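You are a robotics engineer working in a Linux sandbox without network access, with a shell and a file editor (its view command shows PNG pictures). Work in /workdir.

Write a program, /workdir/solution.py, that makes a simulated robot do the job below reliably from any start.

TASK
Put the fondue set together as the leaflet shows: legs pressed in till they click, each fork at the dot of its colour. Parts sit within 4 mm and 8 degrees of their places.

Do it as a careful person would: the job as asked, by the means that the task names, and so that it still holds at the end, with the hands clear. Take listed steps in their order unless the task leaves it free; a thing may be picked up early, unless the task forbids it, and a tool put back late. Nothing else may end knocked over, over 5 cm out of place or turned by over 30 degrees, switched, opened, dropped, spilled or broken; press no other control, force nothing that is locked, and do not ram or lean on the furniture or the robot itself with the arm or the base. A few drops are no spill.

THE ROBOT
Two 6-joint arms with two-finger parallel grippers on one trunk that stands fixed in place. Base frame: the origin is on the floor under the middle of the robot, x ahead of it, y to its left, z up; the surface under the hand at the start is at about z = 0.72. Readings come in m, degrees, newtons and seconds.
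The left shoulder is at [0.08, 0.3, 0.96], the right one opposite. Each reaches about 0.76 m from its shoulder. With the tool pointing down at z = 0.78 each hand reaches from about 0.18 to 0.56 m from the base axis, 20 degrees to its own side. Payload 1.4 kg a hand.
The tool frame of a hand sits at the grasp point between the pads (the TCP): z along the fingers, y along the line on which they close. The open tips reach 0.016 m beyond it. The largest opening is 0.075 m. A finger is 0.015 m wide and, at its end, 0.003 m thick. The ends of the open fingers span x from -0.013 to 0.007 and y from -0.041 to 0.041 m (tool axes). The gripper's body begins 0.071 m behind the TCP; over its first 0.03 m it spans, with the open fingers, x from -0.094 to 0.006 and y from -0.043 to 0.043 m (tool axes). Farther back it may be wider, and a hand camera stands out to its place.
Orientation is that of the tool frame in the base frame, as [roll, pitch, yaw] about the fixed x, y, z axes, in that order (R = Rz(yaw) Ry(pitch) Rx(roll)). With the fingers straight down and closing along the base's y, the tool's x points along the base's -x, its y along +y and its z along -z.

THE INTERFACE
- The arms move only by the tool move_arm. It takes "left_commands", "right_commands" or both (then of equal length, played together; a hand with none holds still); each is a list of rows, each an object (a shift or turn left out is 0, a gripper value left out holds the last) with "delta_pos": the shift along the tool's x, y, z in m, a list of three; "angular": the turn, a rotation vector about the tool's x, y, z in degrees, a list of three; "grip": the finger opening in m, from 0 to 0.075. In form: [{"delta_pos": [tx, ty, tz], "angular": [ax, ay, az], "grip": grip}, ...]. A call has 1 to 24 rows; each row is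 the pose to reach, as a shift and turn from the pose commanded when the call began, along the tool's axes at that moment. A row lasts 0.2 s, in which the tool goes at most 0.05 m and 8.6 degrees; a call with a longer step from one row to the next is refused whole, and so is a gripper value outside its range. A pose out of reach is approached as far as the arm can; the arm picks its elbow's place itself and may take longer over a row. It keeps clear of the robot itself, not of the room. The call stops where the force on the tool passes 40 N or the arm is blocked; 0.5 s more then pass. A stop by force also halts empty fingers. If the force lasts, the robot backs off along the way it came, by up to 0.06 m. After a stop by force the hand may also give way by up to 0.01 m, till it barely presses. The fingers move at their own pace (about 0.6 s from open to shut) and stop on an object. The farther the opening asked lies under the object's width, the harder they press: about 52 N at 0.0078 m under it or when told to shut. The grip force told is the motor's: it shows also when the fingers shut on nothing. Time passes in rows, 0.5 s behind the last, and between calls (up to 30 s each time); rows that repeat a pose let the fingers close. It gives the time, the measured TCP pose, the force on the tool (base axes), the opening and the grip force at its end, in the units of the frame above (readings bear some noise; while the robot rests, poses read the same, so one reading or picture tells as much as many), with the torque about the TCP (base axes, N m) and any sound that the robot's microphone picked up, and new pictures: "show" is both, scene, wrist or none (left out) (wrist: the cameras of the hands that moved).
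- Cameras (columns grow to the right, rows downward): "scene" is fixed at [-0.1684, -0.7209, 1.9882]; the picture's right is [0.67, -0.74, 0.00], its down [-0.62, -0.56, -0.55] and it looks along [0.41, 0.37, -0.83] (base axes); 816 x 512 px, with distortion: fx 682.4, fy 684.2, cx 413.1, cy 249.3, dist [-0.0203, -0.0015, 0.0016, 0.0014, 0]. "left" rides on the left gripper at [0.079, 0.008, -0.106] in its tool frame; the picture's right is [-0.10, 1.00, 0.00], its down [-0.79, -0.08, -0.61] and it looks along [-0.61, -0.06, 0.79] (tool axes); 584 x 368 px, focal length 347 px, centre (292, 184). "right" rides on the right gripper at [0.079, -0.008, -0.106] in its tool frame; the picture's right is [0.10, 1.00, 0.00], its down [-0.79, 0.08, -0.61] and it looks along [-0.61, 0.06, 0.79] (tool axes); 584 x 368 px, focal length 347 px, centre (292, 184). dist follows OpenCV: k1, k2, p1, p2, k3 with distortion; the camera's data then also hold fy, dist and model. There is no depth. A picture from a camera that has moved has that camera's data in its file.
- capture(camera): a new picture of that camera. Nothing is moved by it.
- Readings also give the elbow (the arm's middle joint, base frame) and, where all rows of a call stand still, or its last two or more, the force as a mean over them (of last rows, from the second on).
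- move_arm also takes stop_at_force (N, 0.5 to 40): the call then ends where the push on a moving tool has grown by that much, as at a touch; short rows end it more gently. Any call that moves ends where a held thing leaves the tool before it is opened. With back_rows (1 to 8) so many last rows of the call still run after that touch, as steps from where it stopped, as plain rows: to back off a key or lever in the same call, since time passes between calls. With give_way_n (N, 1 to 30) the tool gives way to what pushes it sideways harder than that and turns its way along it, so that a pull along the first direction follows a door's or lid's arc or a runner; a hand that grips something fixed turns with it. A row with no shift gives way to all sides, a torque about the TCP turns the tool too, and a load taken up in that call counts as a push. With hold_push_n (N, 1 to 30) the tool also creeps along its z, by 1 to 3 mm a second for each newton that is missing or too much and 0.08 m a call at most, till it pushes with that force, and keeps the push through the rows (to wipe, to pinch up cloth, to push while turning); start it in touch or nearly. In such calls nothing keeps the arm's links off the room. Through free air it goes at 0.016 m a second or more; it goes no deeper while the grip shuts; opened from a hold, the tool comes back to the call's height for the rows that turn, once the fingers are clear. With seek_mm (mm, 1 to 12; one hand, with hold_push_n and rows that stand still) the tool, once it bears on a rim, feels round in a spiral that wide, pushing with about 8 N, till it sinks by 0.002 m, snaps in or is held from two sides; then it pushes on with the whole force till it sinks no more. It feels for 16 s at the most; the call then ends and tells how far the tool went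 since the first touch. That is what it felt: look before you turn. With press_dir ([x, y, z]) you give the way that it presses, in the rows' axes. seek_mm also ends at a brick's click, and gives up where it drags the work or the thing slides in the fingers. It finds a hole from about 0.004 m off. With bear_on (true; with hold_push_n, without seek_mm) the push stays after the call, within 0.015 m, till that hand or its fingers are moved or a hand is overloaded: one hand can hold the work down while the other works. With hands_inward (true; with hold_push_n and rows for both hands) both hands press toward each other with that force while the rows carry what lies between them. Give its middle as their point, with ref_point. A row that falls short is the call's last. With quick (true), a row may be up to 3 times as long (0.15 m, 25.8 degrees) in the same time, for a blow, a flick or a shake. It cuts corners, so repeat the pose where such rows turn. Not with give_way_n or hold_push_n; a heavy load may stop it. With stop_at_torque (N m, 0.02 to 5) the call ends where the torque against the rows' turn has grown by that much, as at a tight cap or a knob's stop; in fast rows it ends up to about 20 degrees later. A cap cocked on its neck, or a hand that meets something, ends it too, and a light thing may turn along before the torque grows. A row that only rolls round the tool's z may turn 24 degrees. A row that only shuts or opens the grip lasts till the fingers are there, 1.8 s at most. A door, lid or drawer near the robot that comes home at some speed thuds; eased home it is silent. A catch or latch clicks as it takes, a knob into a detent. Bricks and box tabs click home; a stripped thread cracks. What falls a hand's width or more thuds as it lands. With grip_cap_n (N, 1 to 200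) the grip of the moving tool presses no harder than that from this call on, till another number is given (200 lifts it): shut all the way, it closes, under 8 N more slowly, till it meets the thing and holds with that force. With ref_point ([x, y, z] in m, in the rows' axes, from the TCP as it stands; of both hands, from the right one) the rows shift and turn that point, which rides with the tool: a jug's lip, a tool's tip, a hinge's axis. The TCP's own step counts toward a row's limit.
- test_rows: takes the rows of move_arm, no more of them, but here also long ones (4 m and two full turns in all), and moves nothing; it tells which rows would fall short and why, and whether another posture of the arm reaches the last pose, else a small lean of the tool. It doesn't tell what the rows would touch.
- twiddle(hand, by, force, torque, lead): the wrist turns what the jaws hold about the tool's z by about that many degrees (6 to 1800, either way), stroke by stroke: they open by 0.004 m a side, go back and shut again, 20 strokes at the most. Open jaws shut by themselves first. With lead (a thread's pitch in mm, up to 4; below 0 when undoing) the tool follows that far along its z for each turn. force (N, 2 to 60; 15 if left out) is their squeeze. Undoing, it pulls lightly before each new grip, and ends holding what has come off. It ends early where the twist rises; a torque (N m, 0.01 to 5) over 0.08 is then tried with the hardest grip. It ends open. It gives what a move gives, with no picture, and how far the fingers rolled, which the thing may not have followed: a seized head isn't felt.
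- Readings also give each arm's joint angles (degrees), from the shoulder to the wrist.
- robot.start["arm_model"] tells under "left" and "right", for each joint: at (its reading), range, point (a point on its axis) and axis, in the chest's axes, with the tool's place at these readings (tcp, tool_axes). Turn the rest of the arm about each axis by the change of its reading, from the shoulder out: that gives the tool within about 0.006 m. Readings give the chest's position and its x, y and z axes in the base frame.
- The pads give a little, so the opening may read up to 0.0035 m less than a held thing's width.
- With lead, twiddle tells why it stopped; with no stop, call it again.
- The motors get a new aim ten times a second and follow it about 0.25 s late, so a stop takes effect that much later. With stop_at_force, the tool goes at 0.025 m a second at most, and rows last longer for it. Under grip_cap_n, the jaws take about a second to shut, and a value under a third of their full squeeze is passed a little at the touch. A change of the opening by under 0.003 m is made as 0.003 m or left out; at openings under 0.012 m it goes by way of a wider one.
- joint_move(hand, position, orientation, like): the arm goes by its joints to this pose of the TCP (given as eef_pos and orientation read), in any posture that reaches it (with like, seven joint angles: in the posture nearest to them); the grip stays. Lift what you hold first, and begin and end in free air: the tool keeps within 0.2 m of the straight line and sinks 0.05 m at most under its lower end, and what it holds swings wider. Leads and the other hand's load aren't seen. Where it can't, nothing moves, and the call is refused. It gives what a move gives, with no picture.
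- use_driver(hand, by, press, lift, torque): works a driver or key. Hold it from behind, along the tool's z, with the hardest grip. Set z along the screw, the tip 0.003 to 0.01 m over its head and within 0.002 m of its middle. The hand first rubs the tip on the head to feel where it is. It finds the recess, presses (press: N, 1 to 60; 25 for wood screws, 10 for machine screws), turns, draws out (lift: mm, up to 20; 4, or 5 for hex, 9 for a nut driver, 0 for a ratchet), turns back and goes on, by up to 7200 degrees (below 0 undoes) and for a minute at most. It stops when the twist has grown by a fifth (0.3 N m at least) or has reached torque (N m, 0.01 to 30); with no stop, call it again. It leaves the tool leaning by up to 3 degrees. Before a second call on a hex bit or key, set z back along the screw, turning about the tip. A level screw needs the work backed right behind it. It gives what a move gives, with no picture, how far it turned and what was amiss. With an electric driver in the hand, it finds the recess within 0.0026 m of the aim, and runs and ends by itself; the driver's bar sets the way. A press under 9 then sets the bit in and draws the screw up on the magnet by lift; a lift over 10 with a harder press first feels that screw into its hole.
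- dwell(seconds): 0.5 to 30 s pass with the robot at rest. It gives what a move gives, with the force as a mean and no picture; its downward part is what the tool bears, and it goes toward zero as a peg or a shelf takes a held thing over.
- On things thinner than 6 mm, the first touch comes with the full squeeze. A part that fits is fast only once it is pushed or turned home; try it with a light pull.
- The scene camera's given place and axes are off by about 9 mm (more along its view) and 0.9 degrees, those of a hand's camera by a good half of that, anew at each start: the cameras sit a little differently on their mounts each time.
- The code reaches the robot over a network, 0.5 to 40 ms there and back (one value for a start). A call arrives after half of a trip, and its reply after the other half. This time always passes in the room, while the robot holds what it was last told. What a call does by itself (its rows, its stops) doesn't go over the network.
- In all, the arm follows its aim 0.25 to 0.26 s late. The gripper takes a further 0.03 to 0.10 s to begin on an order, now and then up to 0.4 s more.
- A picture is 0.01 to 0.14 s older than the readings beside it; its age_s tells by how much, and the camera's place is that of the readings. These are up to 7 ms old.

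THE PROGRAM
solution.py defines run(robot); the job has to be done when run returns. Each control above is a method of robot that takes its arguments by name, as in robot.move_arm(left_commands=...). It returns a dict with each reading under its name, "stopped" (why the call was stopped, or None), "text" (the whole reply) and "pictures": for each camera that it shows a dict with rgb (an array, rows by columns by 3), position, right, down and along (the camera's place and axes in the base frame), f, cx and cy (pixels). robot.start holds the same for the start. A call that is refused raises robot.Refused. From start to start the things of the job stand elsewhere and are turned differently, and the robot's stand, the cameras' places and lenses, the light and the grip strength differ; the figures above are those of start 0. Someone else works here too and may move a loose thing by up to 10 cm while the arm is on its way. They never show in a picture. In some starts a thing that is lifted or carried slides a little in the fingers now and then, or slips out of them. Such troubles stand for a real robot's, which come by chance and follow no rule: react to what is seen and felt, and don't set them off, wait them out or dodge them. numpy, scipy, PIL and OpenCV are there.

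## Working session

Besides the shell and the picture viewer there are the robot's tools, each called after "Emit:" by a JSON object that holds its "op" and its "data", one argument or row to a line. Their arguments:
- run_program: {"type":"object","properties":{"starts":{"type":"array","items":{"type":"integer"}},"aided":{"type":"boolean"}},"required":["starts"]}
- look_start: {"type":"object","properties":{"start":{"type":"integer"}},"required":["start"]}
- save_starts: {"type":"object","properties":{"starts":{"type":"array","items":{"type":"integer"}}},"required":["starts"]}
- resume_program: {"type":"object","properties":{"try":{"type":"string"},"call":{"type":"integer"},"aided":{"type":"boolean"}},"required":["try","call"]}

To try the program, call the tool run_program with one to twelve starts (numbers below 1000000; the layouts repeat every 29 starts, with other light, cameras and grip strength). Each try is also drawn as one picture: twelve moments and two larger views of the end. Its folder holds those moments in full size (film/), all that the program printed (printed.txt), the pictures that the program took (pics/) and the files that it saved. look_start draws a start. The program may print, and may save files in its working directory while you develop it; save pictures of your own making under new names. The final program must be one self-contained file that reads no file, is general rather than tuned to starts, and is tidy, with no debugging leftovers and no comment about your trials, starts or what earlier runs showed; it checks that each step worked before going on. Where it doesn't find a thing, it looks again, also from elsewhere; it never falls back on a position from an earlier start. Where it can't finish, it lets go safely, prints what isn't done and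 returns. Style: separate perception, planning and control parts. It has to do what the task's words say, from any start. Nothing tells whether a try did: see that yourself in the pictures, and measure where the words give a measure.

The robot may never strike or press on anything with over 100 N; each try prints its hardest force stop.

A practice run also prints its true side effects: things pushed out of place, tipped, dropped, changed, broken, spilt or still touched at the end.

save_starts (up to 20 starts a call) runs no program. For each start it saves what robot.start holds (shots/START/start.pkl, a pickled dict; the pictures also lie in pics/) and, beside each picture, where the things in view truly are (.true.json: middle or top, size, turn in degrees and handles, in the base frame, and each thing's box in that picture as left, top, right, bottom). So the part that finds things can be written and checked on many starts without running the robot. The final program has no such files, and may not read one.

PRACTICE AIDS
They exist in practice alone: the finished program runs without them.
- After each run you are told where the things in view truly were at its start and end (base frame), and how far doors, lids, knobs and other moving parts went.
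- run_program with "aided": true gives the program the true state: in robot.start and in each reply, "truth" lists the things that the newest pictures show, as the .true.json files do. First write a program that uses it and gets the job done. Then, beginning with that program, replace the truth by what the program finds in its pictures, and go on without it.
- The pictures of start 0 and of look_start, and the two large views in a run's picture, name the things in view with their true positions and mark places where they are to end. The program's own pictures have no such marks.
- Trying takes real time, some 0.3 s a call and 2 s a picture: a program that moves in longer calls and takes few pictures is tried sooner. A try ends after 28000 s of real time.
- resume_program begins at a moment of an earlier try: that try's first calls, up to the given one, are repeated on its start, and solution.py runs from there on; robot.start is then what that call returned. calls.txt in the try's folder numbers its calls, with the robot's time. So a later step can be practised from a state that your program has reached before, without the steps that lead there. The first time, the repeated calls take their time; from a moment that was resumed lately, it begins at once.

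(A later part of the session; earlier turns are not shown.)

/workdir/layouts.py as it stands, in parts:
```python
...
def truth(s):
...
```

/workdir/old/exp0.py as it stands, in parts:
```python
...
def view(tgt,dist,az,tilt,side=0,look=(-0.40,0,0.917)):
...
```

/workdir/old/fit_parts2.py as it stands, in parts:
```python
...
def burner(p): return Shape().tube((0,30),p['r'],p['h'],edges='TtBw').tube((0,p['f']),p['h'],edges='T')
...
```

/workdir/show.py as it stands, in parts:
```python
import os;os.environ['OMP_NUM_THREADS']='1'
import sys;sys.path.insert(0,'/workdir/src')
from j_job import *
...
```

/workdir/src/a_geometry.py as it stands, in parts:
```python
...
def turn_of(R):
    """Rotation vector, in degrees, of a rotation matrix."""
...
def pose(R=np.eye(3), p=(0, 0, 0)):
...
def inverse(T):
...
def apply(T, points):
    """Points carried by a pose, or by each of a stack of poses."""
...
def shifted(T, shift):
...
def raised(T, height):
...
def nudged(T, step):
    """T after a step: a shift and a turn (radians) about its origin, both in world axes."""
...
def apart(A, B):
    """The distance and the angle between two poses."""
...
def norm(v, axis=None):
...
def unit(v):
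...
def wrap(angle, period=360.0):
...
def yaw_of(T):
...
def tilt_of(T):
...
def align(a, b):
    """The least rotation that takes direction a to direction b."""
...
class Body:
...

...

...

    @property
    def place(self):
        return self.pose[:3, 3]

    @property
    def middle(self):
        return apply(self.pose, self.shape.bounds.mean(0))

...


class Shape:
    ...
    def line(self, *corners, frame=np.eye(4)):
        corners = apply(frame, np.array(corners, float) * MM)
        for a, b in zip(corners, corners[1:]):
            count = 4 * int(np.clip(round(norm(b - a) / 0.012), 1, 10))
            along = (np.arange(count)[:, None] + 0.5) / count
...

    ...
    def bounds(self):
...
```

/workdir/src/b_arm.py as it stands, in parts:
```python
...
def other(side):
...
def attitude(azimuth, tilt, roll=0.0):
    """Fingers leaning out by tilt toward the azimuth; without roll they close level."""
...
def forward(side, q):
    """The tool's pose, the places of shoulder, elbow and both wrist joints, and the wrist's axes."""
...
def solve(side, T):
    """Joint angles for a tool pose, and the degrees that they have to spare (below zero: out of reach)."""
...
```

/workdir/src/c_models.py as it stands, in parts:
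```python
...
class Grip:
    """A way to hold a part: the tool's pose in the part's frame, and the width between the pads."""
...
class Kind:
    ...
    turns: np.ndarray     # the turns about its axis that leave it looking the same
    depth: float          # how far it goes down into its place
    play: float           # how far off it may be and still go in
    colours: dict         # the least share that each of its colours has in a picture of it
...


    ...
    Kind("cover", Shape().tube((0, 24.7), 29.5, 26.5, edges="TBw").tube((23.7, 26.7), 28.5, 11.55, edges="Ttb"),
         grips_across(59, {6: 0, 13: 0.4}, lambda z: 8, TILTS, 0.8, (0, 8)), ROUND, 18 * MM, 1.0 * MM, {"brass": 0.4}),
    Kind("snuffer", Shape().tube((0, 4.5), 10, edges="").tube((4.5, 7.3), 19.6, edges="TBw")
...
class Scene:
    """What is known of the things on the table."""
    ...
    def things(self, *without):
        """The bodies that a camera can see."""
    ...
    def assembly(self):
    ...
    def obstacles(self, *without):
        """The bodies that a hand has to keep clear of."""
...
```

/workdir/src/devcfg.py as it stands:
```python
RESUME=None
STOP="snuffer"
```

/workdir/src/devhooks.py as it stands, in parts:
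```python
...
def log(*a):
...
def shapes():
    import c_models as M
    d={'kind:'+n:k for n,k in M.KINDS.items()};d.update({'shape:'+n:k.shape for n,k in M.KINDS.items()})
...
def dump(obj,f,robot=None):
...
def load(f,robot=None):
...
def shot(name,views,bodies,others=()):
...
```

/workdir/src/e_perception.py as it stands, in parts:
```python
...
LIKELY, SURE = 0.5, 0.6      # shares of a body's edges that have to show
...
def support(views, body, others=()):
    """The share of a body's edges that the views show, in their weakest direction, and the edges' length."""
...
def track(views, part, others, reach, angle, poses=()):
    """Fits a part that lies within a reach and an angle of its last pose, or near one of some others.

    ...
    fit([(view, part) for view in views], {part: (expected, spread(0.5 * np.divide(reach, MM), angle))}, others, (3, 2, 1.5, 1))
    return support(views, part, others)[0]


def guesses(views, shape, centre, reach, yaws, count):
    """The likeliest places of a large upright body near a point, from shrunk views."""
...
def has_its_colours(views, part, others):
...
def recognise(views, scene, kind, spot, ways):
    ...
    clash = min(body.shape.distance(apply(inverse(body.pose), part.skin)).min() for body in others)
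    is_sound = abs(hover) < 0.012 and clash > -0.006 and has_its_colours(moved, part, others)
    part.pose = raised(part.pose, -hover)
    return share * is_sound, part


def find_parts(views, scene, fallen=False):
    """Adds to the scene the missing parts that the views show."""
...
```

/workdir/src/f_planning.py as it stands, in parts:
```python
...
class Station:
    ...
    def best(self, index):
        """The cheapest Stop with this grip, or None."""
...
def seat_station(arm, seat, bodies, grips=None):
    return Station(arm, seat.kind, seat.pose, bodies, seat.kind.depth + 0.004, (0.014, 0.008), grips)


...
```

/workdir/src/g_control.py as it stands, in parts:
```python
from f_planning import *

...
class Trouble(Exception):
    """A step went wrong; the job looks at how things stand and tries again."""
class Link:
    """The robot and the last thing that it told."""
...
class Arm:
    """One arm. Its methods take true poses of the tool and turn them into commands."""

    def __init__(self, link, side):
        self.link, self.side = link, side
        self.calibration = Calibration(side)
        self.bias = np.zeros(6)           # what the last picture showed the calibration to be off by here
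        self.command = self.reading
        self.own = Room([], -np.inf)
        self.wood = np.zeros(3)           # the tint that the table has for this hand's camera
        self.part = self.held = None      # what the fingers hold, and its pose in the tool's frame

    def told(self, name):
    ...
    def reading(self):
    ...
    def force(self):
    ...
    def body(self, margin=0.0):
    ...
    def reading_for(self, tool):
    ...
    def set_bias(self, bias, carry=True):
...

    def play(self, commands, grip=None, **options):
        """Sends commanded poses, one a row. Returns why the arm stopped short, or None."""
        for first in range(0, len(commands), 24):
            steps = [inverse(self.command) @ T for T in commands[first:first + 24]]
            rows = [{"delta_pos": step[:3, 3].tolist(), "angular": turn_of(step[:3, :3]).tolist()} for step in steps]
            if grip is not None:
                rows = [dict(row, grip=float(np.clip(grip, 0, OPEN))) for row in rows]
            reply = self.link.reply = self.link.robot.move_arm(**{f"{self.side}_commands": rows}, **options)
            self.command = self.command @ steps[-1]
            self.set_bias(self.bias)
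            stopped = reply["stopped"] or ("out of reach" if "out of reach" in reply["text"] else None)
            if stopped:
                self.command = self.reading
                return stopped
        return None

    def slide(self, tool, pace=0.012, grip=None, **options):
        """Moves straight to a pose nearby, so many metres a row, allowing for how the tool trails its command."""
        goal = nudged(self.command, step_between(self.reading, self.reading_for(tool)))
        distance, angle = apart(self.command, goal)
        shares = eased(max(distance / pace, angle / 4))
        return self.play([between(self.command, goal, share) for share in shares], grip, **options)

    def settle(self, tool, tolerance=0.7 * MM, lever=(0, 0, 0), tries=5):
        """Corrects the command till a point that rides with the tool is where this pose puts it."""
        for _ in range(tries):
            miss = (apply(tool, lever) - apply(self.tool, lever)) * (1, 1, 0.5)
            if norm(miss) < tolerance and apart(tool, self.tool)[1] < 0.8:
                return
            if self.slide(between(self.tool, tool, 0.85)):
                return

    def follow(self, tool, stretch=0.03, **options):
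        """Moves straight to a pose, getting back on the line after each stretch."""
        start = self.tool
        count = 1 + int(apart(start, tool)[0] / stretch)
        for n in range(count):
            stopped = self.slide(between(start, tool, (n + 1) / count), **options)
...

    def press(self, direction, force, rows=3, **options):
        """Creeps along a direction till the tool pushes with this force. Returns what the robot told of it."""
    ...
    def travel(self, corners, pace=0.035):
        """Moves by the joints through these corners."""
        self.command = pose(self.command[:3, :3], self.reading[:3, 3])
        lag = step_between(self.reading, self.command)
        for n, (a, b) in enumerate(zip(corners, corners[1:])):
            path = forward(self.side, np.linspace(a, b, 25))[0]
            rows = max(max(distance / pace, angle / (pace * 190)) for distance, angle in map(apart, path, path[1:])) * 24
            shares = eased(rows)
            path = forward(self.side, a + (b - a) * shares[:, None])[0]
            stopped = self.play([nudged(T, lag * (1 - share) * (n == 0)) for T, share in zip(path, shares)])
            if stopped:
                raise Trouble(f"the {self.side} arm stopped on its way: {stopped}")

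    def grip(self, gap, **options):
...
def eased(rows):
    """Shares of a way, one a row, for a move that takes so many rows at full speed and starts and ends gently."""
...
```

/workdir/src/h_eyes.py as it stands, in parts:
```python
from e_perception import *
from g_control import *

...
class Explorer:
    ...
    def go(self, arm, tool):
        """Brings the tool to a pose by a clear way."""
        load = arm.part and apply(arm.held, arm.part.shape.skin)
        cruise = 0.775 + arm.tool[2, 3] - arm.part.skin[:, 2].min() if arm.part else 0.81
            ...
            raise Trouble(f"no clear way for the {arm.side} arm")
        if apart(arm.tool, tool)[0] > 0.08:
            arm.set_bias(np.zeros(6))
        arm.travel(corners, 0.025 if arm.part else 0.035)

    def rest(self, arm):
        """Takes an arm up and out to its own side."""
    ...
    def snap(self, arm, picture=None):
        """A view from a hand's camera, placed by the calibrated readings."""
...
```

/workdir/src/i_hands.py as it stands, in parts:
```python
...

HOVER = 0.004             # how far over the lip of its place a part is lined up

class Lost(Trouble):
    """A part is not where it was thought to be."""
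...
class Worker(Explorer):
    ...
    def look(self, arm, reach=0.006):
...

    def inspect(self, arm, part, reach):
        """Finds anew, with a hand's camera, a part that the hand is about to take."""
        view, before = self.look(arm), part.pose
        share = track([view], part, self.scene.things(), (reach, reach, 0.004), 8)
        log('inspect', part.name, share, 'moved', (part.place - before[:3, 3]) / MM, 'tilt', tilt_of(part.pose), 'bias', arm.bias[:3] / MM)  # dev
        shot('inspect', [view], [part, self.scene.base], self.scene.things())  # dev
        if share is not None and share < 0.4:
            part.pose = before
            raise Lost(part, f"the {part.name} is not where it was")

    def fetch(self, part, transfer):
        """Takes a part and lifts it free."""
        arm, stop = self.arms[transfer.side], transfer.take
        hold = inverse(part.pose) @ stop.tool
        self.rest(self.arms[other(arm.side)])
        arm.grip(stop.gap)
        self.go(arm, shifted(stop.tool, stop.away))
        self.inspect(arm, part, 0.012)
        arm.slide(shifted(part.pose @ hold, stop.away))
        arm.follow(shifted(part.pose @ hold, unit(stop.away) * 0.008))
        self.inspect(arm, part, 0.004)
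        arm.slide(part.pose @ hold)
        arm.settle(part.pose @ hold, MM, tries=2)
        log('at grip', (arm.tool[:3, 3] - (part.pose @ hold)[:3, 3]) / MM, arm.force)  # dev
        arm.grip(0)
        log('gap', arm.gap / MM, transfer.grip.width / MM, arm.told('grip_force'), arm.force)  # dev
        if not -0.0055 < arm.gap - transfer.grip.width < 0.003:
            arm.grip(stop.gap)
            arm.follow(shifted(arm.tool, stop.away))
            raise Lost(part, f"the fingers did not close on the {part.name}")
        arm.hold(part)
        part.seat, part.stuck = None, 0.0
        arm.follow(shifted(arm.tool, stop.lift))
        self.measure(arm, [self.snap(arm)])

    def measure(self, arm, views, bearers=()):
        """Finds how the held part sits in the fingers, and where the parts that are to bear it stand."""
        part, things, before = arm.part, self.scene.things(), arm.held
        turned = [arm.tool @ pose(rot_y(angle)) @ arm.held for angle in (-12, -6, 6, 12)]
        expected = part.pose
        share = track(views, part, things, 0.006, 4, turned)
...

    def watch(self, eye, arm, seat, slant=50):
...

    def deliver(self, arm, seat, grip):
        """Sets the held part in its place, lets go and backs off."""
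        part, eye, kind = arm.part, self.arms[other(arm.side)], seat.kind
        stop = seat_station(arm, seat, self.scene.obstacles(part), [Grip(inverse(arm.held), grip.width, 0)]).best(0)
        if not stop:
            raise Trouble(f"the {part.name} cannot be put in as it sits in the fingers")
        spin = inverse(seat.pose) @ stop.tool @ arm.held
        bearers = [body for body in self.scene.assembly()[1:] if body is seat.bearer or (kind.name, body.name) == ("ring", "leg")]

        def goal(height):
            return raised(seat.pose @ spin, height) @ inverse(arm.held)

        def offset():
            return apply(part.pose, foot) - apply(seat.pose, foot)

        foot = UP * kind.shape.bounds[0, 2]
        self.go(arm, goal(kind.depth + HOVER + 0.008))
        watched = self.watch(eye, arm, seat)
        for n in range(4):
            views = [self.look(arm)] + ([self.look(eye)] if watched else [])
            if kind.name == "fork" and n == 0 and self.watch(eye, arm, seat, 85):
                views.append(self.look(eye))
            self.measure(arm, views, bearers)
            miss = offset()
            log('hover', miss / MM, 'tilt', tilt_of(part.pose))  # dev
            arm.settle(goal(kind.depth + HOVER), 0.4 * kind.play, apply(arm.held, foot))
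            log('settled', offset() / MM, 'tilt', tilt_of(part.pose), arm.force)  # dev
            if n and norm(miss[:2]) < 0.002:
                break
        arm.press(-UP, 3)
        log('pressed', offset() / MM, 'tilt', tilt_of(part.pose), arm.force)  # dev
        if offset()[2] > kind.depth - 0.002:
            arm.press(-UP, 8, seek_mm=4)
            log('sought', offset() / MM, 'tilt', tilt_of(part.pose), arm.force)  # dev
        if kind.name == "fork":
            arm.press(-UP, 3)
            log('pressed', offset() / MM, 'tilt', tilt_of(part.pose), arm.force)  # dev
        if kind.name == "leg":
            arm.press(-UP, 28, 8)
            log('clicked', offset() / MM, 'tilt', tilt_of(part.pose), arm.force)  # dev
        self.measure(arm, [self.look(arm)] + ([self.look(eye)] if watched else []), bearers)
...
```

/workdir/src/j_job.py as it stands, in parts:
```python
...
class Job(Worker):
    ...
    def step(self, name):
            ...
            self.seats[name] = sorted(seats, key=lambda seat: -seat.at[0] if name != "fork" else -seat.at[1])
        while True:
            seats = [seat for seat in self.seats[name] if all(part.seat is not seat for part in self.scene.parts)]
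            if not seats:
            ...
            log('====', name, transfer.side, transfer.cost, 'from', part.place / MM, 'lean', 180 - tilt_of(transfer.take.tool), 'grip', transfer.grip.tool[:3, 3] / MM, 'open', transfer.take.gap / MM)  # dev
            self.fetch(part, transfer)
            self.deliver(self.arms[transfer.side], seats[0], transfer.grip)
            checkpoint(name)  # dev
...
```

```bash
cd /workdir && mv lag1.py lag2.py old/ && cat > sub.py <<'E'
def sub(f,a,b,n=1):
    f='/workdir/src/'+f+'.py';s=open(f).read();assert a in s,(f,a);open(f,'w').write(s.replace(a,b,n))
def between(f,a,b,new):
    "replace from marker a up to (not including) marker b (None: end)"
    f='/workdir/src/'+f+'.py';s=open(f).read();i=s.index(a);j=s.index(b,i+1) if b else len(s);open(f,'w').write(s[:i]+new+s[j:])
E
python3 - <<'E'
from sub import *
sub('g_control','''    def __init__(self, link, side):
''','''    BACKLASH = np.array([0.04, 0.16, 0.08, 0.22, 0.25, 0.25])     # degrees by which friction holds each joint back

    def __init__(self, link, side):
''')
sub('g_control','''        self.command = self.reading
        self.own''','''        self.command = self.reading
        self.aim = self.joints            # where the command holds the joints, but for the scatter of each move
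        self.drag = np.zeros(6)           # how far friction now holds them back
        self.own''')
sub('g_control','''    @property
    def tool(self):''','''    @property
    def joints(self):
        return solve(self.side, self.reading)[0]

    @property
    def tool(self):''')
between('g_control','    def play(self','    def follow(','''    def play(self, commands, grip=None, **options):
        """Sends commanded poses, one a row. Returns why the arm stopped short, or None."""
        stopped = None
        for q in np.diff(solve(self.side, np.array([self.command, *commands]))[0], axis=0):
            drag = np.clip(self.drag + q, -self.BACKLASH, self.BACKLASH)
            self.aim, self.drag = self.aim + q - drag + self.drag, drag
        for first in range(0, len(commands), 24):
            steps = inverse(self.command) @ np.array(commands[first:first + 24])
            rows = [{"delta_pos": step[:3, 3].tolist(), "angular": turn_of(step[:3, :3]).tolist()} for step in steps]
            if grip is not None:
                rows = [dict(row, grip=float(np.clip(grip, 0, OPEN))) for row in rows]
            reply = self.link.reply = self.link.robot.move_arm(**{f"{self.side}_commands": rows}, **options)
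            stopped = reply["stopped"] or ("out of reach" if "out of reach" in reply["text"] else None)
            self.command = self.reading if stopped else pose(commands[first:first + 24][-1][:3, :3], self.reading[:3, 3])
            if stopped:
                break
        surprise = apart(forward(self.side, self.aim)[0], self.reading)[0]
        self.aim += (self.joints - self.aim) * (1.0 if stopped or options else np.clip(surprise / 0.004, 0.35, 1))
        self.set_bias(self.bias)
        return stopped

    def slide(self, tool, pace=0.012, **options):
        """Moves straight to a pose nearby, so many metres a row, allowing for the joints' friction."""
        change = solve(self.side, self.reading_for(tool))[0] - self.aim
        change += np.where(np.abs(change) > 0.04, self.BACKLASH * np.sign(change) - self.drag, 0)
        goal = forward(self.side, solve(self.side, self.command)[0] + change)[0]
        shares = eased(max(apart(self.command, goal)[0] / pace, np.abs(change).max() / 3))
        return self.play([between(self.command, goal, share) for share in shares], **options)

    def settle(self, tool, tolerance=0.7 * MM, lever=(0, 0, 0), tries=5):
        """Corrects the command till a point that rides with the tool is where this pose puts it."""
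        for _ in range(tries):
            miss = (apply(tool, lever) - apply(self.tool, lever)) * (1, 1, 0.5)
            if norm(miss) < tolerance and apart(tool, self.tool)[1] < 0.8 or self.slide(tool):
                return

''')
between('g_control','        self.command = pose(self.command[:3, :3], self.reading[:3, 3])\n        lag','        for n, (a, b)','')
sub('g_control','''        for n, (a, b) in enumerate(zip(corners, corners[1:])):
''','''        for a, b in zip(corners, corners[1:]):
''')
sub('g_control','''            shares = eased(rows)
            path = forward(self.side, a + (b - a) * shares[:, None])[0]
            stopped = self.play([nudged(T, lag * (1 - share) * (n == 0)) for T, share in zip(path, shares)])
''','''            shares = eased(max(rows, np.abs(b - a).max() / 8))[:, None]
            start = solve(self.side, self.command)[0]
            stopped = self.play(list(forward(self.side, start + (b - start) * shares)[0]))
''')
sub('e_perception','''    is_sound = abs(hover) < 0.012 and clash > -0.006 and has_its_colours(moved, part, others)
    part.pose = raised(part.pose, -hover)
    return share * is_sound, part
''','''    if share < LIKELY or abs(hover) > 0.012 or clash < -0.006 or not has_its_colours(moved, part, others):
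        return 0.0, part
    sight = unit(np.mean([unit(part.middle - view.place) for view in chosen], axis=0))
    part.pose = shifted(part.pose, sight * hover / max(-sight[2], 0.5))
    return share, part
''')
E
python3 - <<'E'
import sys;sys.path.insert(0,'/workdir')
from show import *
from layouts import truth
import e_perception as P
for d,s in (('011_start17',17),('011_start2',2)):
    V,B=devhooks.load(f'runs/{d}/shots/0047_survey.pkl')[:2]
    fs=sorted(glob.glob(f'runs/{d}/pics/*t.png'))
    for v,f in zip(V,fs): assert v.tag[1] in f; v.rgb=np.ascontiguousarray(cv2.imread(f)[...,::-1])
    sc=Scene();sc.base,sc.rack,sc.leaflet=B[:3];sc.holders=B[3:6];sc.parts=[p for p in B[6:] if p.name in('leg','fork')]
    find_parts(V,sc);T=truth(s)
    def rep(ps): 
        for p in ps:
            if p.name not in('leg','fork'):
                t=min([t for t in T if t[0]==p.name],key=lambda t:norm(p.middle-t[1]));print(p.name,((p.middle-t[1])*1000).round(),end=' ')
        print()
    rep(B[6:]);rep(sc.parts)
E
```

```text
pot [1. 2. 0.] guard [ 0. -4.  1.] ring [-0. -3.  0.] cover [ 1. -1.  1.] tin [ 1. -8. -0.] cup [0. 0. 1.] cup [ 3. -1.  1.] cup [1. 2. 1.] cup [-1.  1.  1.] burner [ 5. -2.  0.] snuffer [-0. -1.  0.] 
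pot [-0.  1.  0.] guard [-1. -3.  1.] ring [-1. -2.  0.] cover [-1. -0.  1.] tin [-1. -0. -0.] cup [-0. -0.  1.] cup [0. 0. 1.] cup [0. 1. 1.] cup [-1.  1.  1.] burner [ 0. -2.  0.] snuffer [-1. -0.  0.] 
pot [-1.  3.  0.] guard [ 3. -1.  1.] ring [ 1. -2. -0.] cover [ 1. -0.  1.] tin [ 1. -4. -0.] cup [-0.  1.  1.] cup [-1.  2.  1.] cup [3. 1. 1.] cup [7. 2. 1.] burner [8. 0. 0.] snuffer [ 3. -2.  0.] 
pot [-2. -1.  0.] guard [ 2. -0.  1.] ring [ 1. -2. -0.] cover [1. 0. 1.] tin [ 0. -1. -0.] cup [-1.  1.  1.] cup [-0.  2.  1.] cup [-1.  2.  1.] cup [-1.  1.  1.] burner [2. 1. 0.] snuffer [1. 0. 0.] 
```

```bash
cd /workdir && python3 - <<'E'
from sub import *
sub('h_eyes','''        if apart(arm.tool, tool)[0] > 0.08:
            arm.set_bias(np.zeros(6))
        arm.travel''','''        arm.travel''')
sub('h_eyes','''        load = arm.part and''','''        if apart(arm.tool, tool)[0] > 0.08:
            arm.set_bias(np.zeros(6))
        load = arm.part and''')
between('i_hands','    def inspect(','    def measure(','''    def inspect(self, arm, part, reach):
        """Finds anew, with a hand's camera, a part that the hand is about to take."""
        by_base = BASE.distance(apply(inverse(self.scene.base.pose), [part.middle]))[0] < 0.05
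        view, before = self.look(arm) if by_base else self.snap(arm), part.pose
        share = track([view], part, self.scene.things(), (reach, reach, 0.004), 8)
        log('inspect', part.name, share, 'moved', (part.place - before[:3, 3]) / MM, 'tilt', tilt_of(part.pose), 'bias', arm.bias[:3] / MM)  # dev
        shot('inspect', [view], [part, self.scene.base], self.scene.things())  # dev
        if share is not None and share < 0.4:
            part.pose = before
            raise Lost(part, f"the {part.name} is not where it was")

    def approach(self, part, transfer):
        """Brings the open hand over a part and looks at it. Returns whether the part lies as the plan has it."""
        arm, stop, before = self.arms[transfer.side], transfer.take, part.pose
        self.rest(self.arms[other(arm.side)])
        arm.grip(stop.gap)
        self.go(arm, shifted(stop.tool, stop.away))
        self.inspect(arm, part, 0.01)
        distance, angle = apart(before, part.pose)
        stop.tool = part.pose @ inverse(before) @ stop.tool
        return distance < 0.003 and angle < 3

    def take(self, part, transfer):
        """Goes down to a part, grips it and lifts it free."""
        arm, stop = self.arms[transfer.side], transfer.take
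        hold = inverse(part.pose) @ stop.tool
        arm.settle(shifted(stop.tool, stop.away), 0.002, tries=2)
        arm.follow(shifted(stop.tool, unit(stop.away) * 0.008))
        self.inspect(arm, part, 0.004)
        arm.settle(part.pose @ hold, MM, tries=3)
        log('at grip', (arm.tool[:3, 3] - (part.pose @ hold)[:3, 3]) / MM, arm.force)  # dev
        arm.grip(0)
        log('gap', arm.gap / MM, transfer.grip.width / MM, arm.told('grip_force'), arm.force)  # dev
        if not -0.0055 < arm.gap - transfer.grip.width < 0.003:
            arm.grip(stop.gap)
            arm.follow(shifted(arm.tool, stop.away))
            raise Lost(part, f"the fingers did not close on the {part.name}")
        arm.hold(part)
        part.seat, part.stuck = None, 0.0
        arm.follow(shifted(arm.tool, stop.lift))
        self.measure(arm, [self.snap(arm)])

''')
sub('i_hands','''        arm.press(-UP, 3)
        log('pressed', offset() / MM, 'tilt', tilt_of(part.pose), arm.force)  # dev
        if offset''','''        arm.press(-UP, 4, 14)
        log('pressed', offset() / MM, 'tilt', tilt_of(part.pose), arm.force)  # dev
        if offset''')
sub('i_hands','''        if kind.name == "fork":
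            arm.press(-UP, 3)
''','''        while kind.name == "fork" and offset()[2] > 0.003 and arm.force[2] < 6:
            arm.press(-UP, 4, 14)
''')
sub('j_job','''            self.fetch(part, transfer)
''','''            if not self.approach(part, transfer) and not again:
                again = True
                continue
            again = False
            self.take(part, transfer)
''')
sub('j_job','''        while True:
''','''        again = False
        while True:
''')
E
printf 'RESUME=None\nSTOP=None\n' > src/devcfg.py; sed -i 's/\[-900:\]/[-250:]/; s/except Exception: print(traceback.format_exc()\[-250:\])/except Exception: devhooks.log(traceback.format_exc());print(traceback.format_exc()[-150:])/' devsolution.py; cp devsolution.py solution.py
```

```text
(no output)
```

Emit:
{"op": "run_program", "data": {
  "starts": [17]
}}

```text
start 17: the program ran to its end; ended at 302 s after 180 calls; force stops 0; side effects: none; picture: runs/013_start17/film.png
truly, at the start (base frame, m): fondue base middle [0.435, -0.11, 0.799], turned -90.0 degrees; fondue burner middle [0.608, -0.306, 0.744], turned 147.0 degrees; fuel tin middle [0.3, -0.31, 0.747], turned -90.0 degrees; burner cover middle [0.47, -0.31, 0.742], turned -90.0 degrees; flame snuffer middle [0.38, -0.31, 0.742], turned -90.0 degrees; pot ring middle [0.342, -0.425, 0.736], turned -90.0 degrees; fondue pot middle [0.403, 0.296, 0.767], turned 127.0 degrees; splash guard middle [0.52, -0.43, 0.741], turned -90.0 degrees; sauce cup middle [0.272, 0.091, 0.746], turned 165.0 degrees; sauce cup middle [0.365, 0.105, 0.746], turned 171.0 degrees; sauce cup middle [0.492, 0.129, 0.746], turned 179.0 degrees; sauce cup middle [0.667, -0.051, 0.737], turned -33.0 degrees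; red fondue fork middle [0.413, -0.537, 0.835], turned -90.0 degrees; orange fondue fork middle [0.305, -0.537, 0.835], turned -90.0 degrees; yellow fondue fork middle [0.485, -0.537, 0.835], turned -90.0 degrees; green fondue fork middle [0.341, -0.537, 0.835], turned -90.0 degrees
truly, at the end (base frame, m): fondue base middle [0.436, -0.11, 0.799], turned -90.0 degrees; fondue burner middle [0.417, -0.11, 0.763], turned -170.0 degrees; fuel tin middle [0.418, -0.11, 0.77], turned -50.0 degrees; burner cover middle [0.427, -0.099, 0.785], turned -61.0 degrees; flame snuffer middle [0.38, -0.31, 0.742], turned -90.0 degrees; pot ring middle [0.343, -0.425, 0.736], turned -90.0 degrees; fondue pot middle [0.404, 0.297, 0.767], turned 127.0 degrees; splash guard middle [0.52, -0.43, 0.741], turned -90.0 degrees; sauce cup middle [0.272, 0.091, 0.746], turned 165.0 degrees; sauce cup middle [0.365, 0.105, 0.746], turned 171.0 degrees; sauce cup middle [0.492, 0.129, 0.746], turned 179.0 degrees; sauce cup middle [0.667, -0.051, 0.737], turned -33.0 degrees; red fondue fork middle [0.413, -0.537, 0.835], turned -90.0 degrees; orange fondue fork middle [0.305, -0.537, 0.835], turned -90.0 degrees; yellow fondue fork middle [0.485, -0.537, 0.835], turned -90.0 degrees; green fondue fork middle [0.341, -0.537, 0.835], turned -90.0 degrees
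kdir/runs/013_start17/src/j_job.py", line 49, in step
    raise Trouble(f"no way to bring the {name}")
g_control.Trouble: no way to bring the snuffer
```

```bash
cd /workdir && cat runs/013_start17/log.txt | cut -c1-150
```

```text
[47] missing []
[48] CHECKPOINT survey cpu 48 t 108
[48] ==== burner right 0.19 from [608.4,-307.3,729.3] lean 20.44 grip [-4.4,0.0,26.5] open 71.80
[52] inspect burner 0.71 moved [-0.2,-0.7,-0.3] tilt 0.82 bias [0.0,0.0,0.0]
[52] ==== burner right 0.19 from [608.2,-308.0,729.1] lean 20.82 grip [-4.4,0.0,26.5] open 71.80
[55] inspect burner 0.72 moved [0.1,-0.2,1.0] tilt 0.76 bias [0.0,0.0,0.0]
[58] inspect burner 0.68 moved [0.3,-0.5,-0.8] tilt 0.89 bias [0.0,0.0,0.0]
[61] at grip [-1.2,-0.1,-1.3] [3.1,-1.0,-0.4]
[62] gap 51.00 51.80 58.20 [-2.7,-0.3,0.2]
[64] measure 1 0.73 slid [-3.3,-0.2,-1.4] [0.4,-0.1,-0.1] bias [0.0,0.0,0.0] gap 51.00
[69] measure 2 0.74 slid [0.3,0.2,-0.3] [-0.5,0.3,0.2] bias [-1.2,-0.9,0.4] gap 51.00
[69] hover [-1.6,-2.0,19.8] tilt 0.71
[71] settled [0.1,0.1,9.9] tilt 0.24 [-1.2,-0.1,-0.5]
[73] measure 2 0.72 slid [-0.1,0.0,0.1] [-0.1,0.0,0.1] bias [-0.9,-1.1,0.3] gap 51.00
[73] hover [0.4,0.0,9.8] tilt 0.16
[73] settled [0.4,0.0,9.8] tilt 0.16 [-1.2,-0.1,-0.5]
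[74] pressed [1.2,0.7,5.0] tilt 0.25 [-1.2,-1.0,5.5]
[75] sought [2.7,1.3,4.2] tilt 2.23 [-3.9,-5.1,8.6]
[77] measure 2 0.60 slid [-1.2,0.2,-0.2] [-1.6,-2.8,0.6] bias [-0.4,-2.2,1.5] gap 51.00
[77] down [4.2,0.8,6.0] tilt 2.63
[82] PLACED burner 0.55 [2.9,0.5,3.8] tilt 6.43 yaw 30.19
[83] CHECKPOINT burner cpu 54 t 166
[83] ==== tin right 1.41 from [299.1,-310.5,729.2] lean 10.29 grip [-2.9,0.0,42.8] open 62.70
[89] inspect tin 0.74 moved [1.8,-1.0,-0.0] tilt 0.86 bias [0.0,0.0,0.0]
[92] inspect tin 0.73 moved [0.4,0.6,-0.6] tilt 0.87 bias [0.0,0.0,0.0]
[93] at grip [0.1,0.8,-0.2] [0.0,0.0,1.0]
[94] gap 41.00 42.70 59.20 [-1.4,-0.8,4.4]
[96] measure 1 0.71 slid [0.0,-0.2,1.2] [0.5,0.6,-0.1] bias [-0.0,0.0,0.0] gap 41.00
[101] measure 2 0.67 slid [0.3,0.3,0.2] [-0.5,0.9,0.2] bias [-1.3,-0.2,0.2] gap 41.00
[101] hover [-1.8,-0.0,37.1] tilt 1.11
[106] settled [-0.1,0.0,28.6] tilt 0.16 [2.7,0.5,-0.3]
[108] measure 2 0.77 slid [-0.3,0.3,-0.1] [-0.4,-0.6,0.2] bias [-1.2,-0.6,-0.3] gap 41.00
[108] hover [0.1,-0.0,28.1] tilt 0.68
[113] settled [0.3,0.3,29.2] tilt 0.04 [2.1,0.8,-1.6]
[114] pressed [3.2,0.9,26.3] tilt 0.83 [1.5,-0.4,5.1]
[115] sought [3.8,0.3,25.6] tilt 0.62 [2.0,1.2,8.0]
[117] measure 2 0.68 slid [-1.5,-0.0,0.7] [0.3,-2.5,0.1] bias [-1.2,-0.4,0.8] gap 41.30
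[117] down [4.5,1.1,26.0] tilt 3.22
[121] PLACED tin 0.25 [2.6,5.9,28.0] tilt 4.74 yaw 9.66
[122] CHECKPOINT tin cpu 62 t 229
[122] ==== cover right 0.57 from [468.1,-309.9,729.5] lean 9.31 grip [-3.6,0.0,22.3] open 75.00
[128] inspect cover 0.61 moved [1.9,-1.0,-0.5] tilt 0.56 bias [0.0,0.0,0.0]
[128] ==== cover right 0.57 from [470.0,-310.9,729.0] lean 9.47 grip [-3.6,0.0,22.3] open 75.00
[131] inspect cover 0.62 moved [0.0,-0.0,0.0] tilt 0.61 bias [0.0,0.0,0.0]
[134] inspect cover 0.64 moved [0.0,-0.7,-0.2] tilt 0.62 bias [0.0,0.0,0.0]
[136] at grip [0.1,-0.1,-0.1] [-2.2,-0.1,0.0]
[137] gap 59.10 59.00 58.30 [-3.1,-0.5,2.0]
[139] measure 1 0.60 slid [0.7,-0.6,-1.0] [-0.2,0.5,0.0] bias [0.0,0.0,0.0] gap 59.10
[145] measure 2 0.56 slid [-0.5,0.3,1.0] [0.4,0.2,-0.1] bias [-2.2,1.0,0.7] gap 59.10
[145] hover [-7.6,-0.0,32.9] tilt 1.73
[150] settled [-6.6,-0.7,22.5] tilt 1.52 [-11.8,-0.4,25.9]
[152] measure 2 0.62 slid [2.3,-0.1,-1.0] [0.4,8.1,0.0] bias [-5.0,2.7,3.2] gap 58.90
[152] hover [-12.3,0.5,25.9] tilt 9.85
[157] settled [-0.7,-0.1,21.8] tilt 0.43 [0.3,-0.3,0.3]
[159] measure 2 0.24 slid [0.0,0.0,0.0] [0.0,0.0,0.0] bias [-1.9,-0.7,0.3] gap 57.20
[159] hover [2.6,-3.7,19.0] tilt 0.39
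[164] settled [-0.7,-0.4,21.7] tilt 0.17 [2.4,0.5,-1.8]
[166] measure 2 0.28 slid [0.0,0.0,0.0] [0.0,0.0,0.0] bias [-1.7,-1.0,-0.2] gap 57.20
[166] hover [-0.5,-0.7,21.1] tilt 0.18
[170] settled [-0.1,-0.0,22.0] tilt 0.16 [-0.8,-1.1,0.2]
[171] pressed [1.1,0.3,17.4] tilt 0.14 [0.5,-0.9,4.1]
[172] sought [7.4,5.6,9.5] tilt 3.32 [0.0,-0.2,-0.4]
[174] measure 2 0.24 slid [0.0,0.0,0.0] [0.0,0.0,0.0] bias [-1.8,-0.8,0.4] gap 57.20
[174] down [7.4,5.8,10.1] tilt 3.42
[179] PLACED cover 0.28 [3.2,8.1,5.4] tilt 6.47 yaw 20.16
[180] CHECKPOINT cover cpu 76 t 302
[180] Traceback (most recent call last):
  File "solution.py", line 13, in run
    try: job.run()
         ~~~~~~~^^
  File "/workdir/runs/013_start17/src/j_job.py", line 66, in run
    self.step(name)
    ~~~~~~~~~^^^^^^
  File "/workdir/runs/013_start17/src/j_job.py", line 49, in step
    raise Trouble(f"no way to bring the {name}")
g_control.Trouble: no way to bring the snuffer
```

```bash
cd /workdir && cat > solution.py <<'E'
import os;os.environ['OMP_NUM_THREADS']='1'
import sys,pickle;sys.path.insert(0,'/workdir/src')
from g_control import *
def run(robot):
    link=Link(robot);a=Arm(link,'right');L={}
    P=pose(attitude(25,20),(.42,-.12,.95));a.travel([a.joints,solve('right',P)[0]]);R=P[:3,:3]
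    def mv(tag,*ds,**k):
        link.reply=robot.move_arm(right_commands=[{'delta_pos':(np.array(d)*MM@R).tolist()} for d in ds],**k);L.setdefault(tag,[]).append(np.r_[a.reading[:3,3]*1000,a.joints,a.force,link.reply['t']])
    z=lambda h:(0,0,h)
    for n in range(5): mv('still',z(0))
    for n in range(10): mv('up1',z(5));mv('down1',z(-5))
    for n in range(10): mv('up4',*[z(h) for h in (1,2.5,4,5)]);mv('down4',*[z(-h) for h in (1,2.5,4,5)])
    for n in range(10): mv('up4h',*[z(h) for h in (1,2.5,4,5)]);mv('down4h',*[z(-h) for h in (1,2.5,4,5,5,5,5)])
    for n in range(16): mv('step1',z(-1))
    for n in range(16): mv('step.3',z(-.3))
    for n in range(16): mv('stepx.3',(.3,0,0))
    for n in range(8): mv('push',z(0),z(0),hold_push_n=4,press_dir=(-UP@R).tolist())
    pickle.dump(L,open('lag.pkl','wb'))
E
```

```text
(no output)
```

Emit:
{"op": "run_program", "data": {
  "starts": [17]
}}

```text
start 17: the program ran to its end; ended at 122 s after 122 calls; force stops 0; side effects: none; picture: runs/014_start17/film.png
truly, at the start (base frame, m): fondue base middle [0.435, -0.11, 0.799], turned -90.0 degrees; fondue burner middle [0.608, -0.306, 0.744], turned 147.0 degrees; fuel tin middle [0.3, -0.31, 0.747], turned -90.0 degrees; burner cover middle [0.47, -0.31, 0.742], turned -90.0 degrees; flame snuffer middle [0.38, -0.31, 0.742], turned -90.0 degrees; pot ring middle [0.342, -0.425, 0.736], turned -90.0 degrees; fondue pot middle [0.403, 0.296, 0.767], turned 127.0 degrees; splash guard middle [0.52, -0.43, 0.741], turned -90.0 degrees; sauce cup middle [0.272, 0.091, 0.746], turned 165.0 degrees; sauce cup middle [0.365, 0.105, 0.746], turned 171.0 degrees; sauce cup middle [0.492, 0.129, 0.746], turned 179.0 degrees; sauce cup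 middle [0.667, -0.051, 0.737], turned -33.0 degrees; red fondue fork middle [0.413, -0.537, 0.835], turned -90.0 degrees; orange fondue fork middle [0.305, -0.537, 0.835], turned -90.0 degrees; yellow fondue fork middle [0.485, -0.537, 0.835], turned -90.0 degrees; green fondue fork middle [0.341, -0.537, 0.835], turned -90.0 degrees
truly, at the end (base frame, m): fondue base middle [0.435, -0.11, 0.799], turned -90.0 degrees; fondue burner middle [0.608, -0.306, 0.744], turned 147.0 degrees; fuel tin middle [0.3, -0.31, 0.747], turned -90.0 degrees; burner cover middle [0.47, -0.31, 0.742], turned -90.0 degrees; flame snuffer middle [0.38, -0.31, 0.742], turned -90.0 degrees; pot ring middle [0.342, -0.425, 0.736], turned -90.0 degrees; fondue pot middle [0.403, 0.296, 0.767], turned 127.0 degrees; splash guard middle [0.52, -0.43, 0.741], turned -90.0 degrees; sauce cup middle [0.272, 0.091, 0.746], turned 165.0 degrees; sauce cup middle [0.365, 0.105, 0.746], turned 171.0 degrees; sauce cup middle [0.492, 0.129, 0.746], turned 179.0 degrees; sauce cup middle [0.667, -0.051, 0.737], turned -33.0 degrees; red fondue fork middle [0.413, -0.537, 0.835], turned -90.0 degrees; orange fondue fork middle [0.305, -0.537, 0.835], turned -90.0 degrees; yellow fondue fork middle [0.485, -0.537, 0.835], turned -90.0 degrees; green fondue fork middle [0.341, -0.537, 0.835], turned -90.0 degrees
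```

```bash
cd /workdir && cp devsolution.py solution.py; python3 - <<'E'
import pickle,numpy as np
np.set_printoptions(precision=1,suppress=True,linewidth=200)
L=pickle.load(open('runs/014_start17/lag.pkl','rb'));o=L['still'][0]
for k,v in L.items():
    v=np.array(v)-o
    if k.startswith('up') : continue
    print(k,'dt',np.diff(v[:,-1]).mean().round(2));print(v[:,:3].T)
    if k in('down1','step.3'): print((v[:,3:9].T*10))
E
```

```text
still dt 0.72
[[ 0.   0.  -0.1 -0.1 -0.1]
 [ 0.   0.   0.   0.   0. ]
 [ 0.  -0.1 -0.1 -0.1 -0.1]]
down1 dt 1.44
[[ 0.2 -0.4 -0.2 -0.8  0.  -0.8 -0.4 -0.1 -0.9 -0.2]
 [-0.4 -0.6  0.5  0.  -0.1  0.4  0.5  0.2 -0.4  0.6]
 [ 0.4 -0.7  0.2 -0.7  0.4 -0.7 -0.4 -0.5 -1.   0.4]]
[[-0.7 -0.6  0.8  0.5 -0.2  1.4  1.3  0.3  0.   1.3]
 [-0.1  0.6  0.1  0.4 -0.2 -0.1 -0.2  0.1 -1.1  0.2]
 [-0.8  0.5 -0.6  0.8 -0.7  1.6  1.2  1.   3.6 -1.1]
 [ 0.9  0.9  0.5  0.9  0.8 -0.4 -1.  -1.1 -1.5  1. ]
 [-0.2 -0.6 -0.1 -0.2 -0.4  0.8  0.8 -0.2 -0.4  0.8]
 [-0.6 -1.5 -0.2 -0.5 -1.1 -0.6 -0.7 -0.7 -0.9 -0.7]]
down4 dt 2.66
[[-0.2  0.  -0.2  0.2 -0.7 -0.7 -0.1 -0.6 -0.5 -0.2]
 [ 0.2  0.1 -0.1 -0.1  0.1 -0.1 -0.5 -0.4 -0.2 -0.2]
 [ 0.  -0.1 -0.7  0.3  0.  -0.8  0.   0.  -1.1  0.4]]
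down4h dt 3.27
[[-0.2 -0.7 -0.6 -0.4 -0.4 -0.4  0.1 -0.5 -0.3 -0.3]
 [ 0.2 -0.1  0.   0.   0.3 -0.5 -0.3 -0.4  0.1 -0.1]
 [ 0.4  0.1 -0.1  0.1  0.3  0.5  0.3 -0.1  0.4  0. ]]
step1 dt 0.73
[[ -0.4  -0.2  -0.1   0.   -0.6  -0.2  -0.5  -0.1  -0.1   0.2  -0.1   0.1  -0.5  -0.2  -0.4  -0.1]
 [ -0.2   0.   -0.3   0.1  -0.1  -0.2   0.2  -0.6  -0.7  -0.7   0.    0.   -0.1  -0.3  -0.3  -0.6]
 [ -0.1  -1.5  -2.   -2.7  -4.4  -4.9  -5.8  -7.2  -8.3  -8.3  -9.2 -10.1 -12.7 -13.3 -13.9 -14.1]]
step.3 dt 0.73
[[ -0.1   0.1   0.1  -0.2  -0.2  -0.1  -0.1  -0.1  -0.4  -0.2  -0.2   0.4   0.    0.1   0.1   0.1]
 [  0.3  -0.1  -0.1   0.4   0.4   0.   -0.1  -0.1   0.5   0.1   0.1  -0.1   0.4   0.1   0.1   0.1]
 [-15.  -15.2 -15.3 -15.4 -15.4 -16.4 -16.5 -16.5 -17.4 -17.6 -17.6 -17.6 -18.6 -18.9 -18.9 -19. ]]
[[  0.8   0.2   0.2   1.    1.    0.4   0.3   0.3   1.3   0.6   0.6  -0.    0.9   0.4   0.4   0.4]
 [  2.5   3.5   3.5   3.4   3.4   2.6   3.5   3.5   2.8   3.8   3.8   3.9   3.9   4.8   4.8   4.8]
 [ 31.   30.   30.2  30.5  30.5  34.   33.   33.   36.   35.   35.   35.1  37.4  36.7  36.7  36.9]
 [-34.5 -33.4 -33.6 -33.9 -33.9 -37.7 -36.4 -36.4 -39.9 -38.8 -38.8 -40.  -42.2 -41.4 -41.4 -41.7]
 [  0.6   0.7   0.7   0.7   0.7   0.5   0.4   0.4   0.8   0.5   0.5   0.3   0.6   0.5   0.5   0.5]
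 [ -1.1  -0.8  -0.8  -0.9  -0.9  -1.5  -1.6  -1.6  -0.7  -1.3  -1.3  -1.9  -1.1  -1.5  -1.5  -1.5]]
stepx.3 dt 0.73
[[  0.4   0.4   0.6   1.9   1.9   1.9   2.    4.1   3.9   3.9   4.    4.1   6.    6.1   6.5   6.6]
 [ -0.1  -0.2  -0.4   0.2   0.2   0.3   0.3   1.5   1.1   1.1   1.2   0.9   1.4   1.4   1.7   1.6]
 [-19.8 -19.8 -20.1 -19.7 -19.7 -19.7 -19.7 -19.1 -19.7 -19.7 -19.7 -20.  -19.5 -19.4 -19.8 -19.8]]
push dt 0.93
[[  5.4   5.6   5.3   5.8   5.5   5.3   5.6   5.7]
 [  1.2   1.6   0.5   0.9   0.8   0.8   1.4   0.9]
 [-22.7 -26.3 -29.6 -32.4 -36.2 -39.8 -42.9 -46.1]]
```

```bash
cd /workdir && python3 - <<'E'
from sub import *
between('g_control','    def slide(','    def follow(','''    def slide(self, tool, pace=0.012, onward=None, **options):
        """Moves straight to a pose nearby, so many metres a row, allowing for the joints' friction.

        With onward, the friction is then taken up for a move in that direction, which will so keep its line.
        """
        q = solve(self.side, self.reading_for(tool))[0]
        free = solve(self.side, self.command)[0] - self.drag + q - self.aim
        goal = forward(self.side, free + np.where(np.abs(q - self.aim) > 0.04, self.BACKLASH * np.sign(q - self.aim), self.drag))[0]
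        shares = eased(max(apart(self.command, goal)[0] / pace, np.abs(q - self.aim).max() / 3))
        commands = [between(self.command, goal, share) for share in shares]
        if onward is not None:
            ahead = solve(self.side, self.reading_for(shifted(tool, onward * 0.006)))[0] - q
            commands += [goal, forward(self.side, free + np.clip(ahead, -self.BACKLASH, self.BACKLASH))[0]]
        return self.play(commands, **options)

    def settle(self, tool, tolerance, levers=np.zeros((1, 3)), tries=3, onward=None):
        """Corrects the command till some points that ride with the tool are where this pose puts them."""
        force = self.force
        for n in range(tries):
            miss = norm((apply(tool, levers) - apply(self.tool, levers)) * (1, 1, 0.4), axis=1).max()
            if miss < tolerance and (n or onward is None) or norm(self.force - force) > 11 or self.slide(tool, onward=onward):
                return

''')
sub('c_models','''    depth: float          # how far it goes down into its place
''','''    depth: float          # how far it goes down into its place
''')
sub('c_models','ROUND, 18 * MM, 1.0 * MM, {"brass": 0.4})','ROUND, 13.5 * MM, 0.7 * MM, {"brass": 0.4})')
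sub('c_models','''    @property
    def pose(self):
        return pose(self.base''','''    @property
    def clear(self):
        """How far over this place a part is free of all that stands there; the tin stands out of the burner."""
        return self.kind.depth + (0.015 if self.kind.name == "cover" else 0.004)

    @property
    def pose(self):
        return pose(self.base''')
sub('f_planning','seat.kind.depth + 0.004, (0.014','seat.clear, (0.014')
between('i_hands','    def deliver(',None,'''    def deliver(self, arm, seat, grip):
        """Sets the held part in its place, lets go and backs off."""
        part, eye, kind = arm.part, self.arms[other(arm.side)], seat.kind
        stop = seat_station(arm, seat, self.scene.obstacles(part), [Grip(inverse(arm.held), grip.width, 0)]).best(0)
        if not stop:
            raise Trouble(f"the {part.name} cannot be put in as it sits in the fingers")
        spin = inverse(seat.pose) @ stop.tool @ arm.held
        bearers = [body for body in self.scene.assembly()[1:] if body is seat.bearer or (kind.name, body.name) == ("ring", "leg")]

        def goal(height):
            return raised(seat.pose @ spin, height) @ inverse(arm.held)

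        def offset():
            return apply(part.pose, foot) - apply(seat.pose, foot)

        def views():
            return [self.look(arm)] + ([self.look(eye)] if watched else [])

        foot = UP * kind.shape.bounds[0, 2]
        levers = foot + (np.array([(*at, 0) for at in SOCKETS]) - (*CENTRE, 0)) * MM * (kind.name == "ring")
        self.go(arm, goal(seat.clear + 0.008))
        watched = self.watch(eye, arm, seat)
        for attempt in range(6):
            for n in range(3):
                seen = views()
                if kind.name == "fork" and n == 0 and self.watch(eye, arm, seat, 85 if attempt % 2 == 0 else 50):
                    seen.append(self.look(eye))
                self.measure(arm, seen, bearers)
                miss = offset()
                log('hover', miss / MM, 'tilt', tilt_of(part.pose))  # dev
                if norm(miss[:2]) > 0.003:
                    arm.slide(goal(miss[2]))
                arm.settle(goal(kind.depth + HOVER), 0.15 * MM + 0.3 * kind.play, apply(arm.held, levers), 6, -UP)
                log('settled', offset() / MM, 'tilt', tilt_of(part.pose), arm.force)  # dev
                if (n or attempt) and norm(miss[:2]) < 0.003:
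                    break
            arm.press(-UP, 4, 6 + int(min(kind.depth, 0.025) / 0.0016))
            log('pressed', offset() / MM, 'tilt', tilt_of(part.pose), arm.force)  # dev
            if kind.name == "fork" and offset()[2] < kind.depth - 0.012:
                arm.follow(goal(0.004))
                arm.press(-UP, 4, 7)
                log('pressed', offset() / MM, 'tilt', tilt_of(part.pose), arm.force)  # dev
            if kind.name == "leg" and offset()[2] < kind.depth - 0.003:
                arm.press(-UP, 28, 10)
                log('clicked', offset() / MM, 'tilt', tilt_of(part.pose), arm.force)  # dev
            if offset()[2] < 0.5 * kind.depth:
                self.measure(arm, views(), bearers)
                log('down', offset() / MM, 'tilt', tilt_of(part.pose))  # dev
                if offset()[2] < max(0.002, 0.3 * min(kind.depth, 0.015)):
                    break
            arm.follow(raised(arm.tool, kind.depth + HOVER + 0.002 - offset()[2]))
        arm.hold(None)
        arm.grip(stop.gap)
        arm.follow(shifted(arm.tool, stop.away))
        seen = views()
        share = track(seen, part, self.scene.things(), 0.005, 4)
        log('PLACED', part.name, share, offset() / MM, 'tilt', tilt_of(part.pose), 'yaw', wrap(yaw_of(part.pose) - yaw_of(seat.pose)))  # dev
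        shot('placed', seen, [part, self.scene.base, *bearers], self.scene.things())  # dev
        part.seat = seat
''')
sub('i_hands','HOVER = 0.004 ','HOVER = 0.0025')
sub('i_hands','arm.settle(part.pose @ hold, MM, tries=3)','arm.settle(part.pose @ hold, MM)')
sub('i_hands','''        arm.grip(0)
''','''        closing = arm.tool
        arm.grip(0)
''')
sub('i_hands','''        arm.hold(part)
        part.seat, part.stuck = None, 0.0
''','''        arm.hold(part)
        arm.held[1, 3] -= (arm.held @ transfer.grip.tool)[1, 3]
        part.seat, part.stuck = None, 0.0
''')
sub('i_hands','''        closing = arm.tool
''','')
sub('i_hands',"track([view], part, self.scene.things(), (reach, reach, 0.004), 8)","track([view], part, self.scene.things(), (reach, reach, 0.004), 8)")
sub('i_hands','''        distance, angle = apart(before, part.pose)
        stop.tool = part.pose @ inverse(before) @ stop.tool
        return distance < 0.003 and angle < 3
''','''        stop.tool = part.pose @ inverse(before) @ stop.tool
        return apart(before, part.pose)[0] < 0.003 and before[:3, 2] @ part.pose[:3, 2] > np.cos(np.radians(3))
''')
sub('e_perception','''    return support(views, part, others)[0]


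def guesses''','''    if len(part.kind.turns) == len(ROUND):
        part.pose = pose(align(expected[:3, 2], part.pose[:3, 2]) @ expected[:3, :3], part.place)
    return support(views, part, others)[0]


def guesses''')
E
printf 'RESUME="/workdir/runs/013_start17/ck_48.pkl"\nSTOP=None\n' > src/devcfg.py
```

```text
(no output)
```

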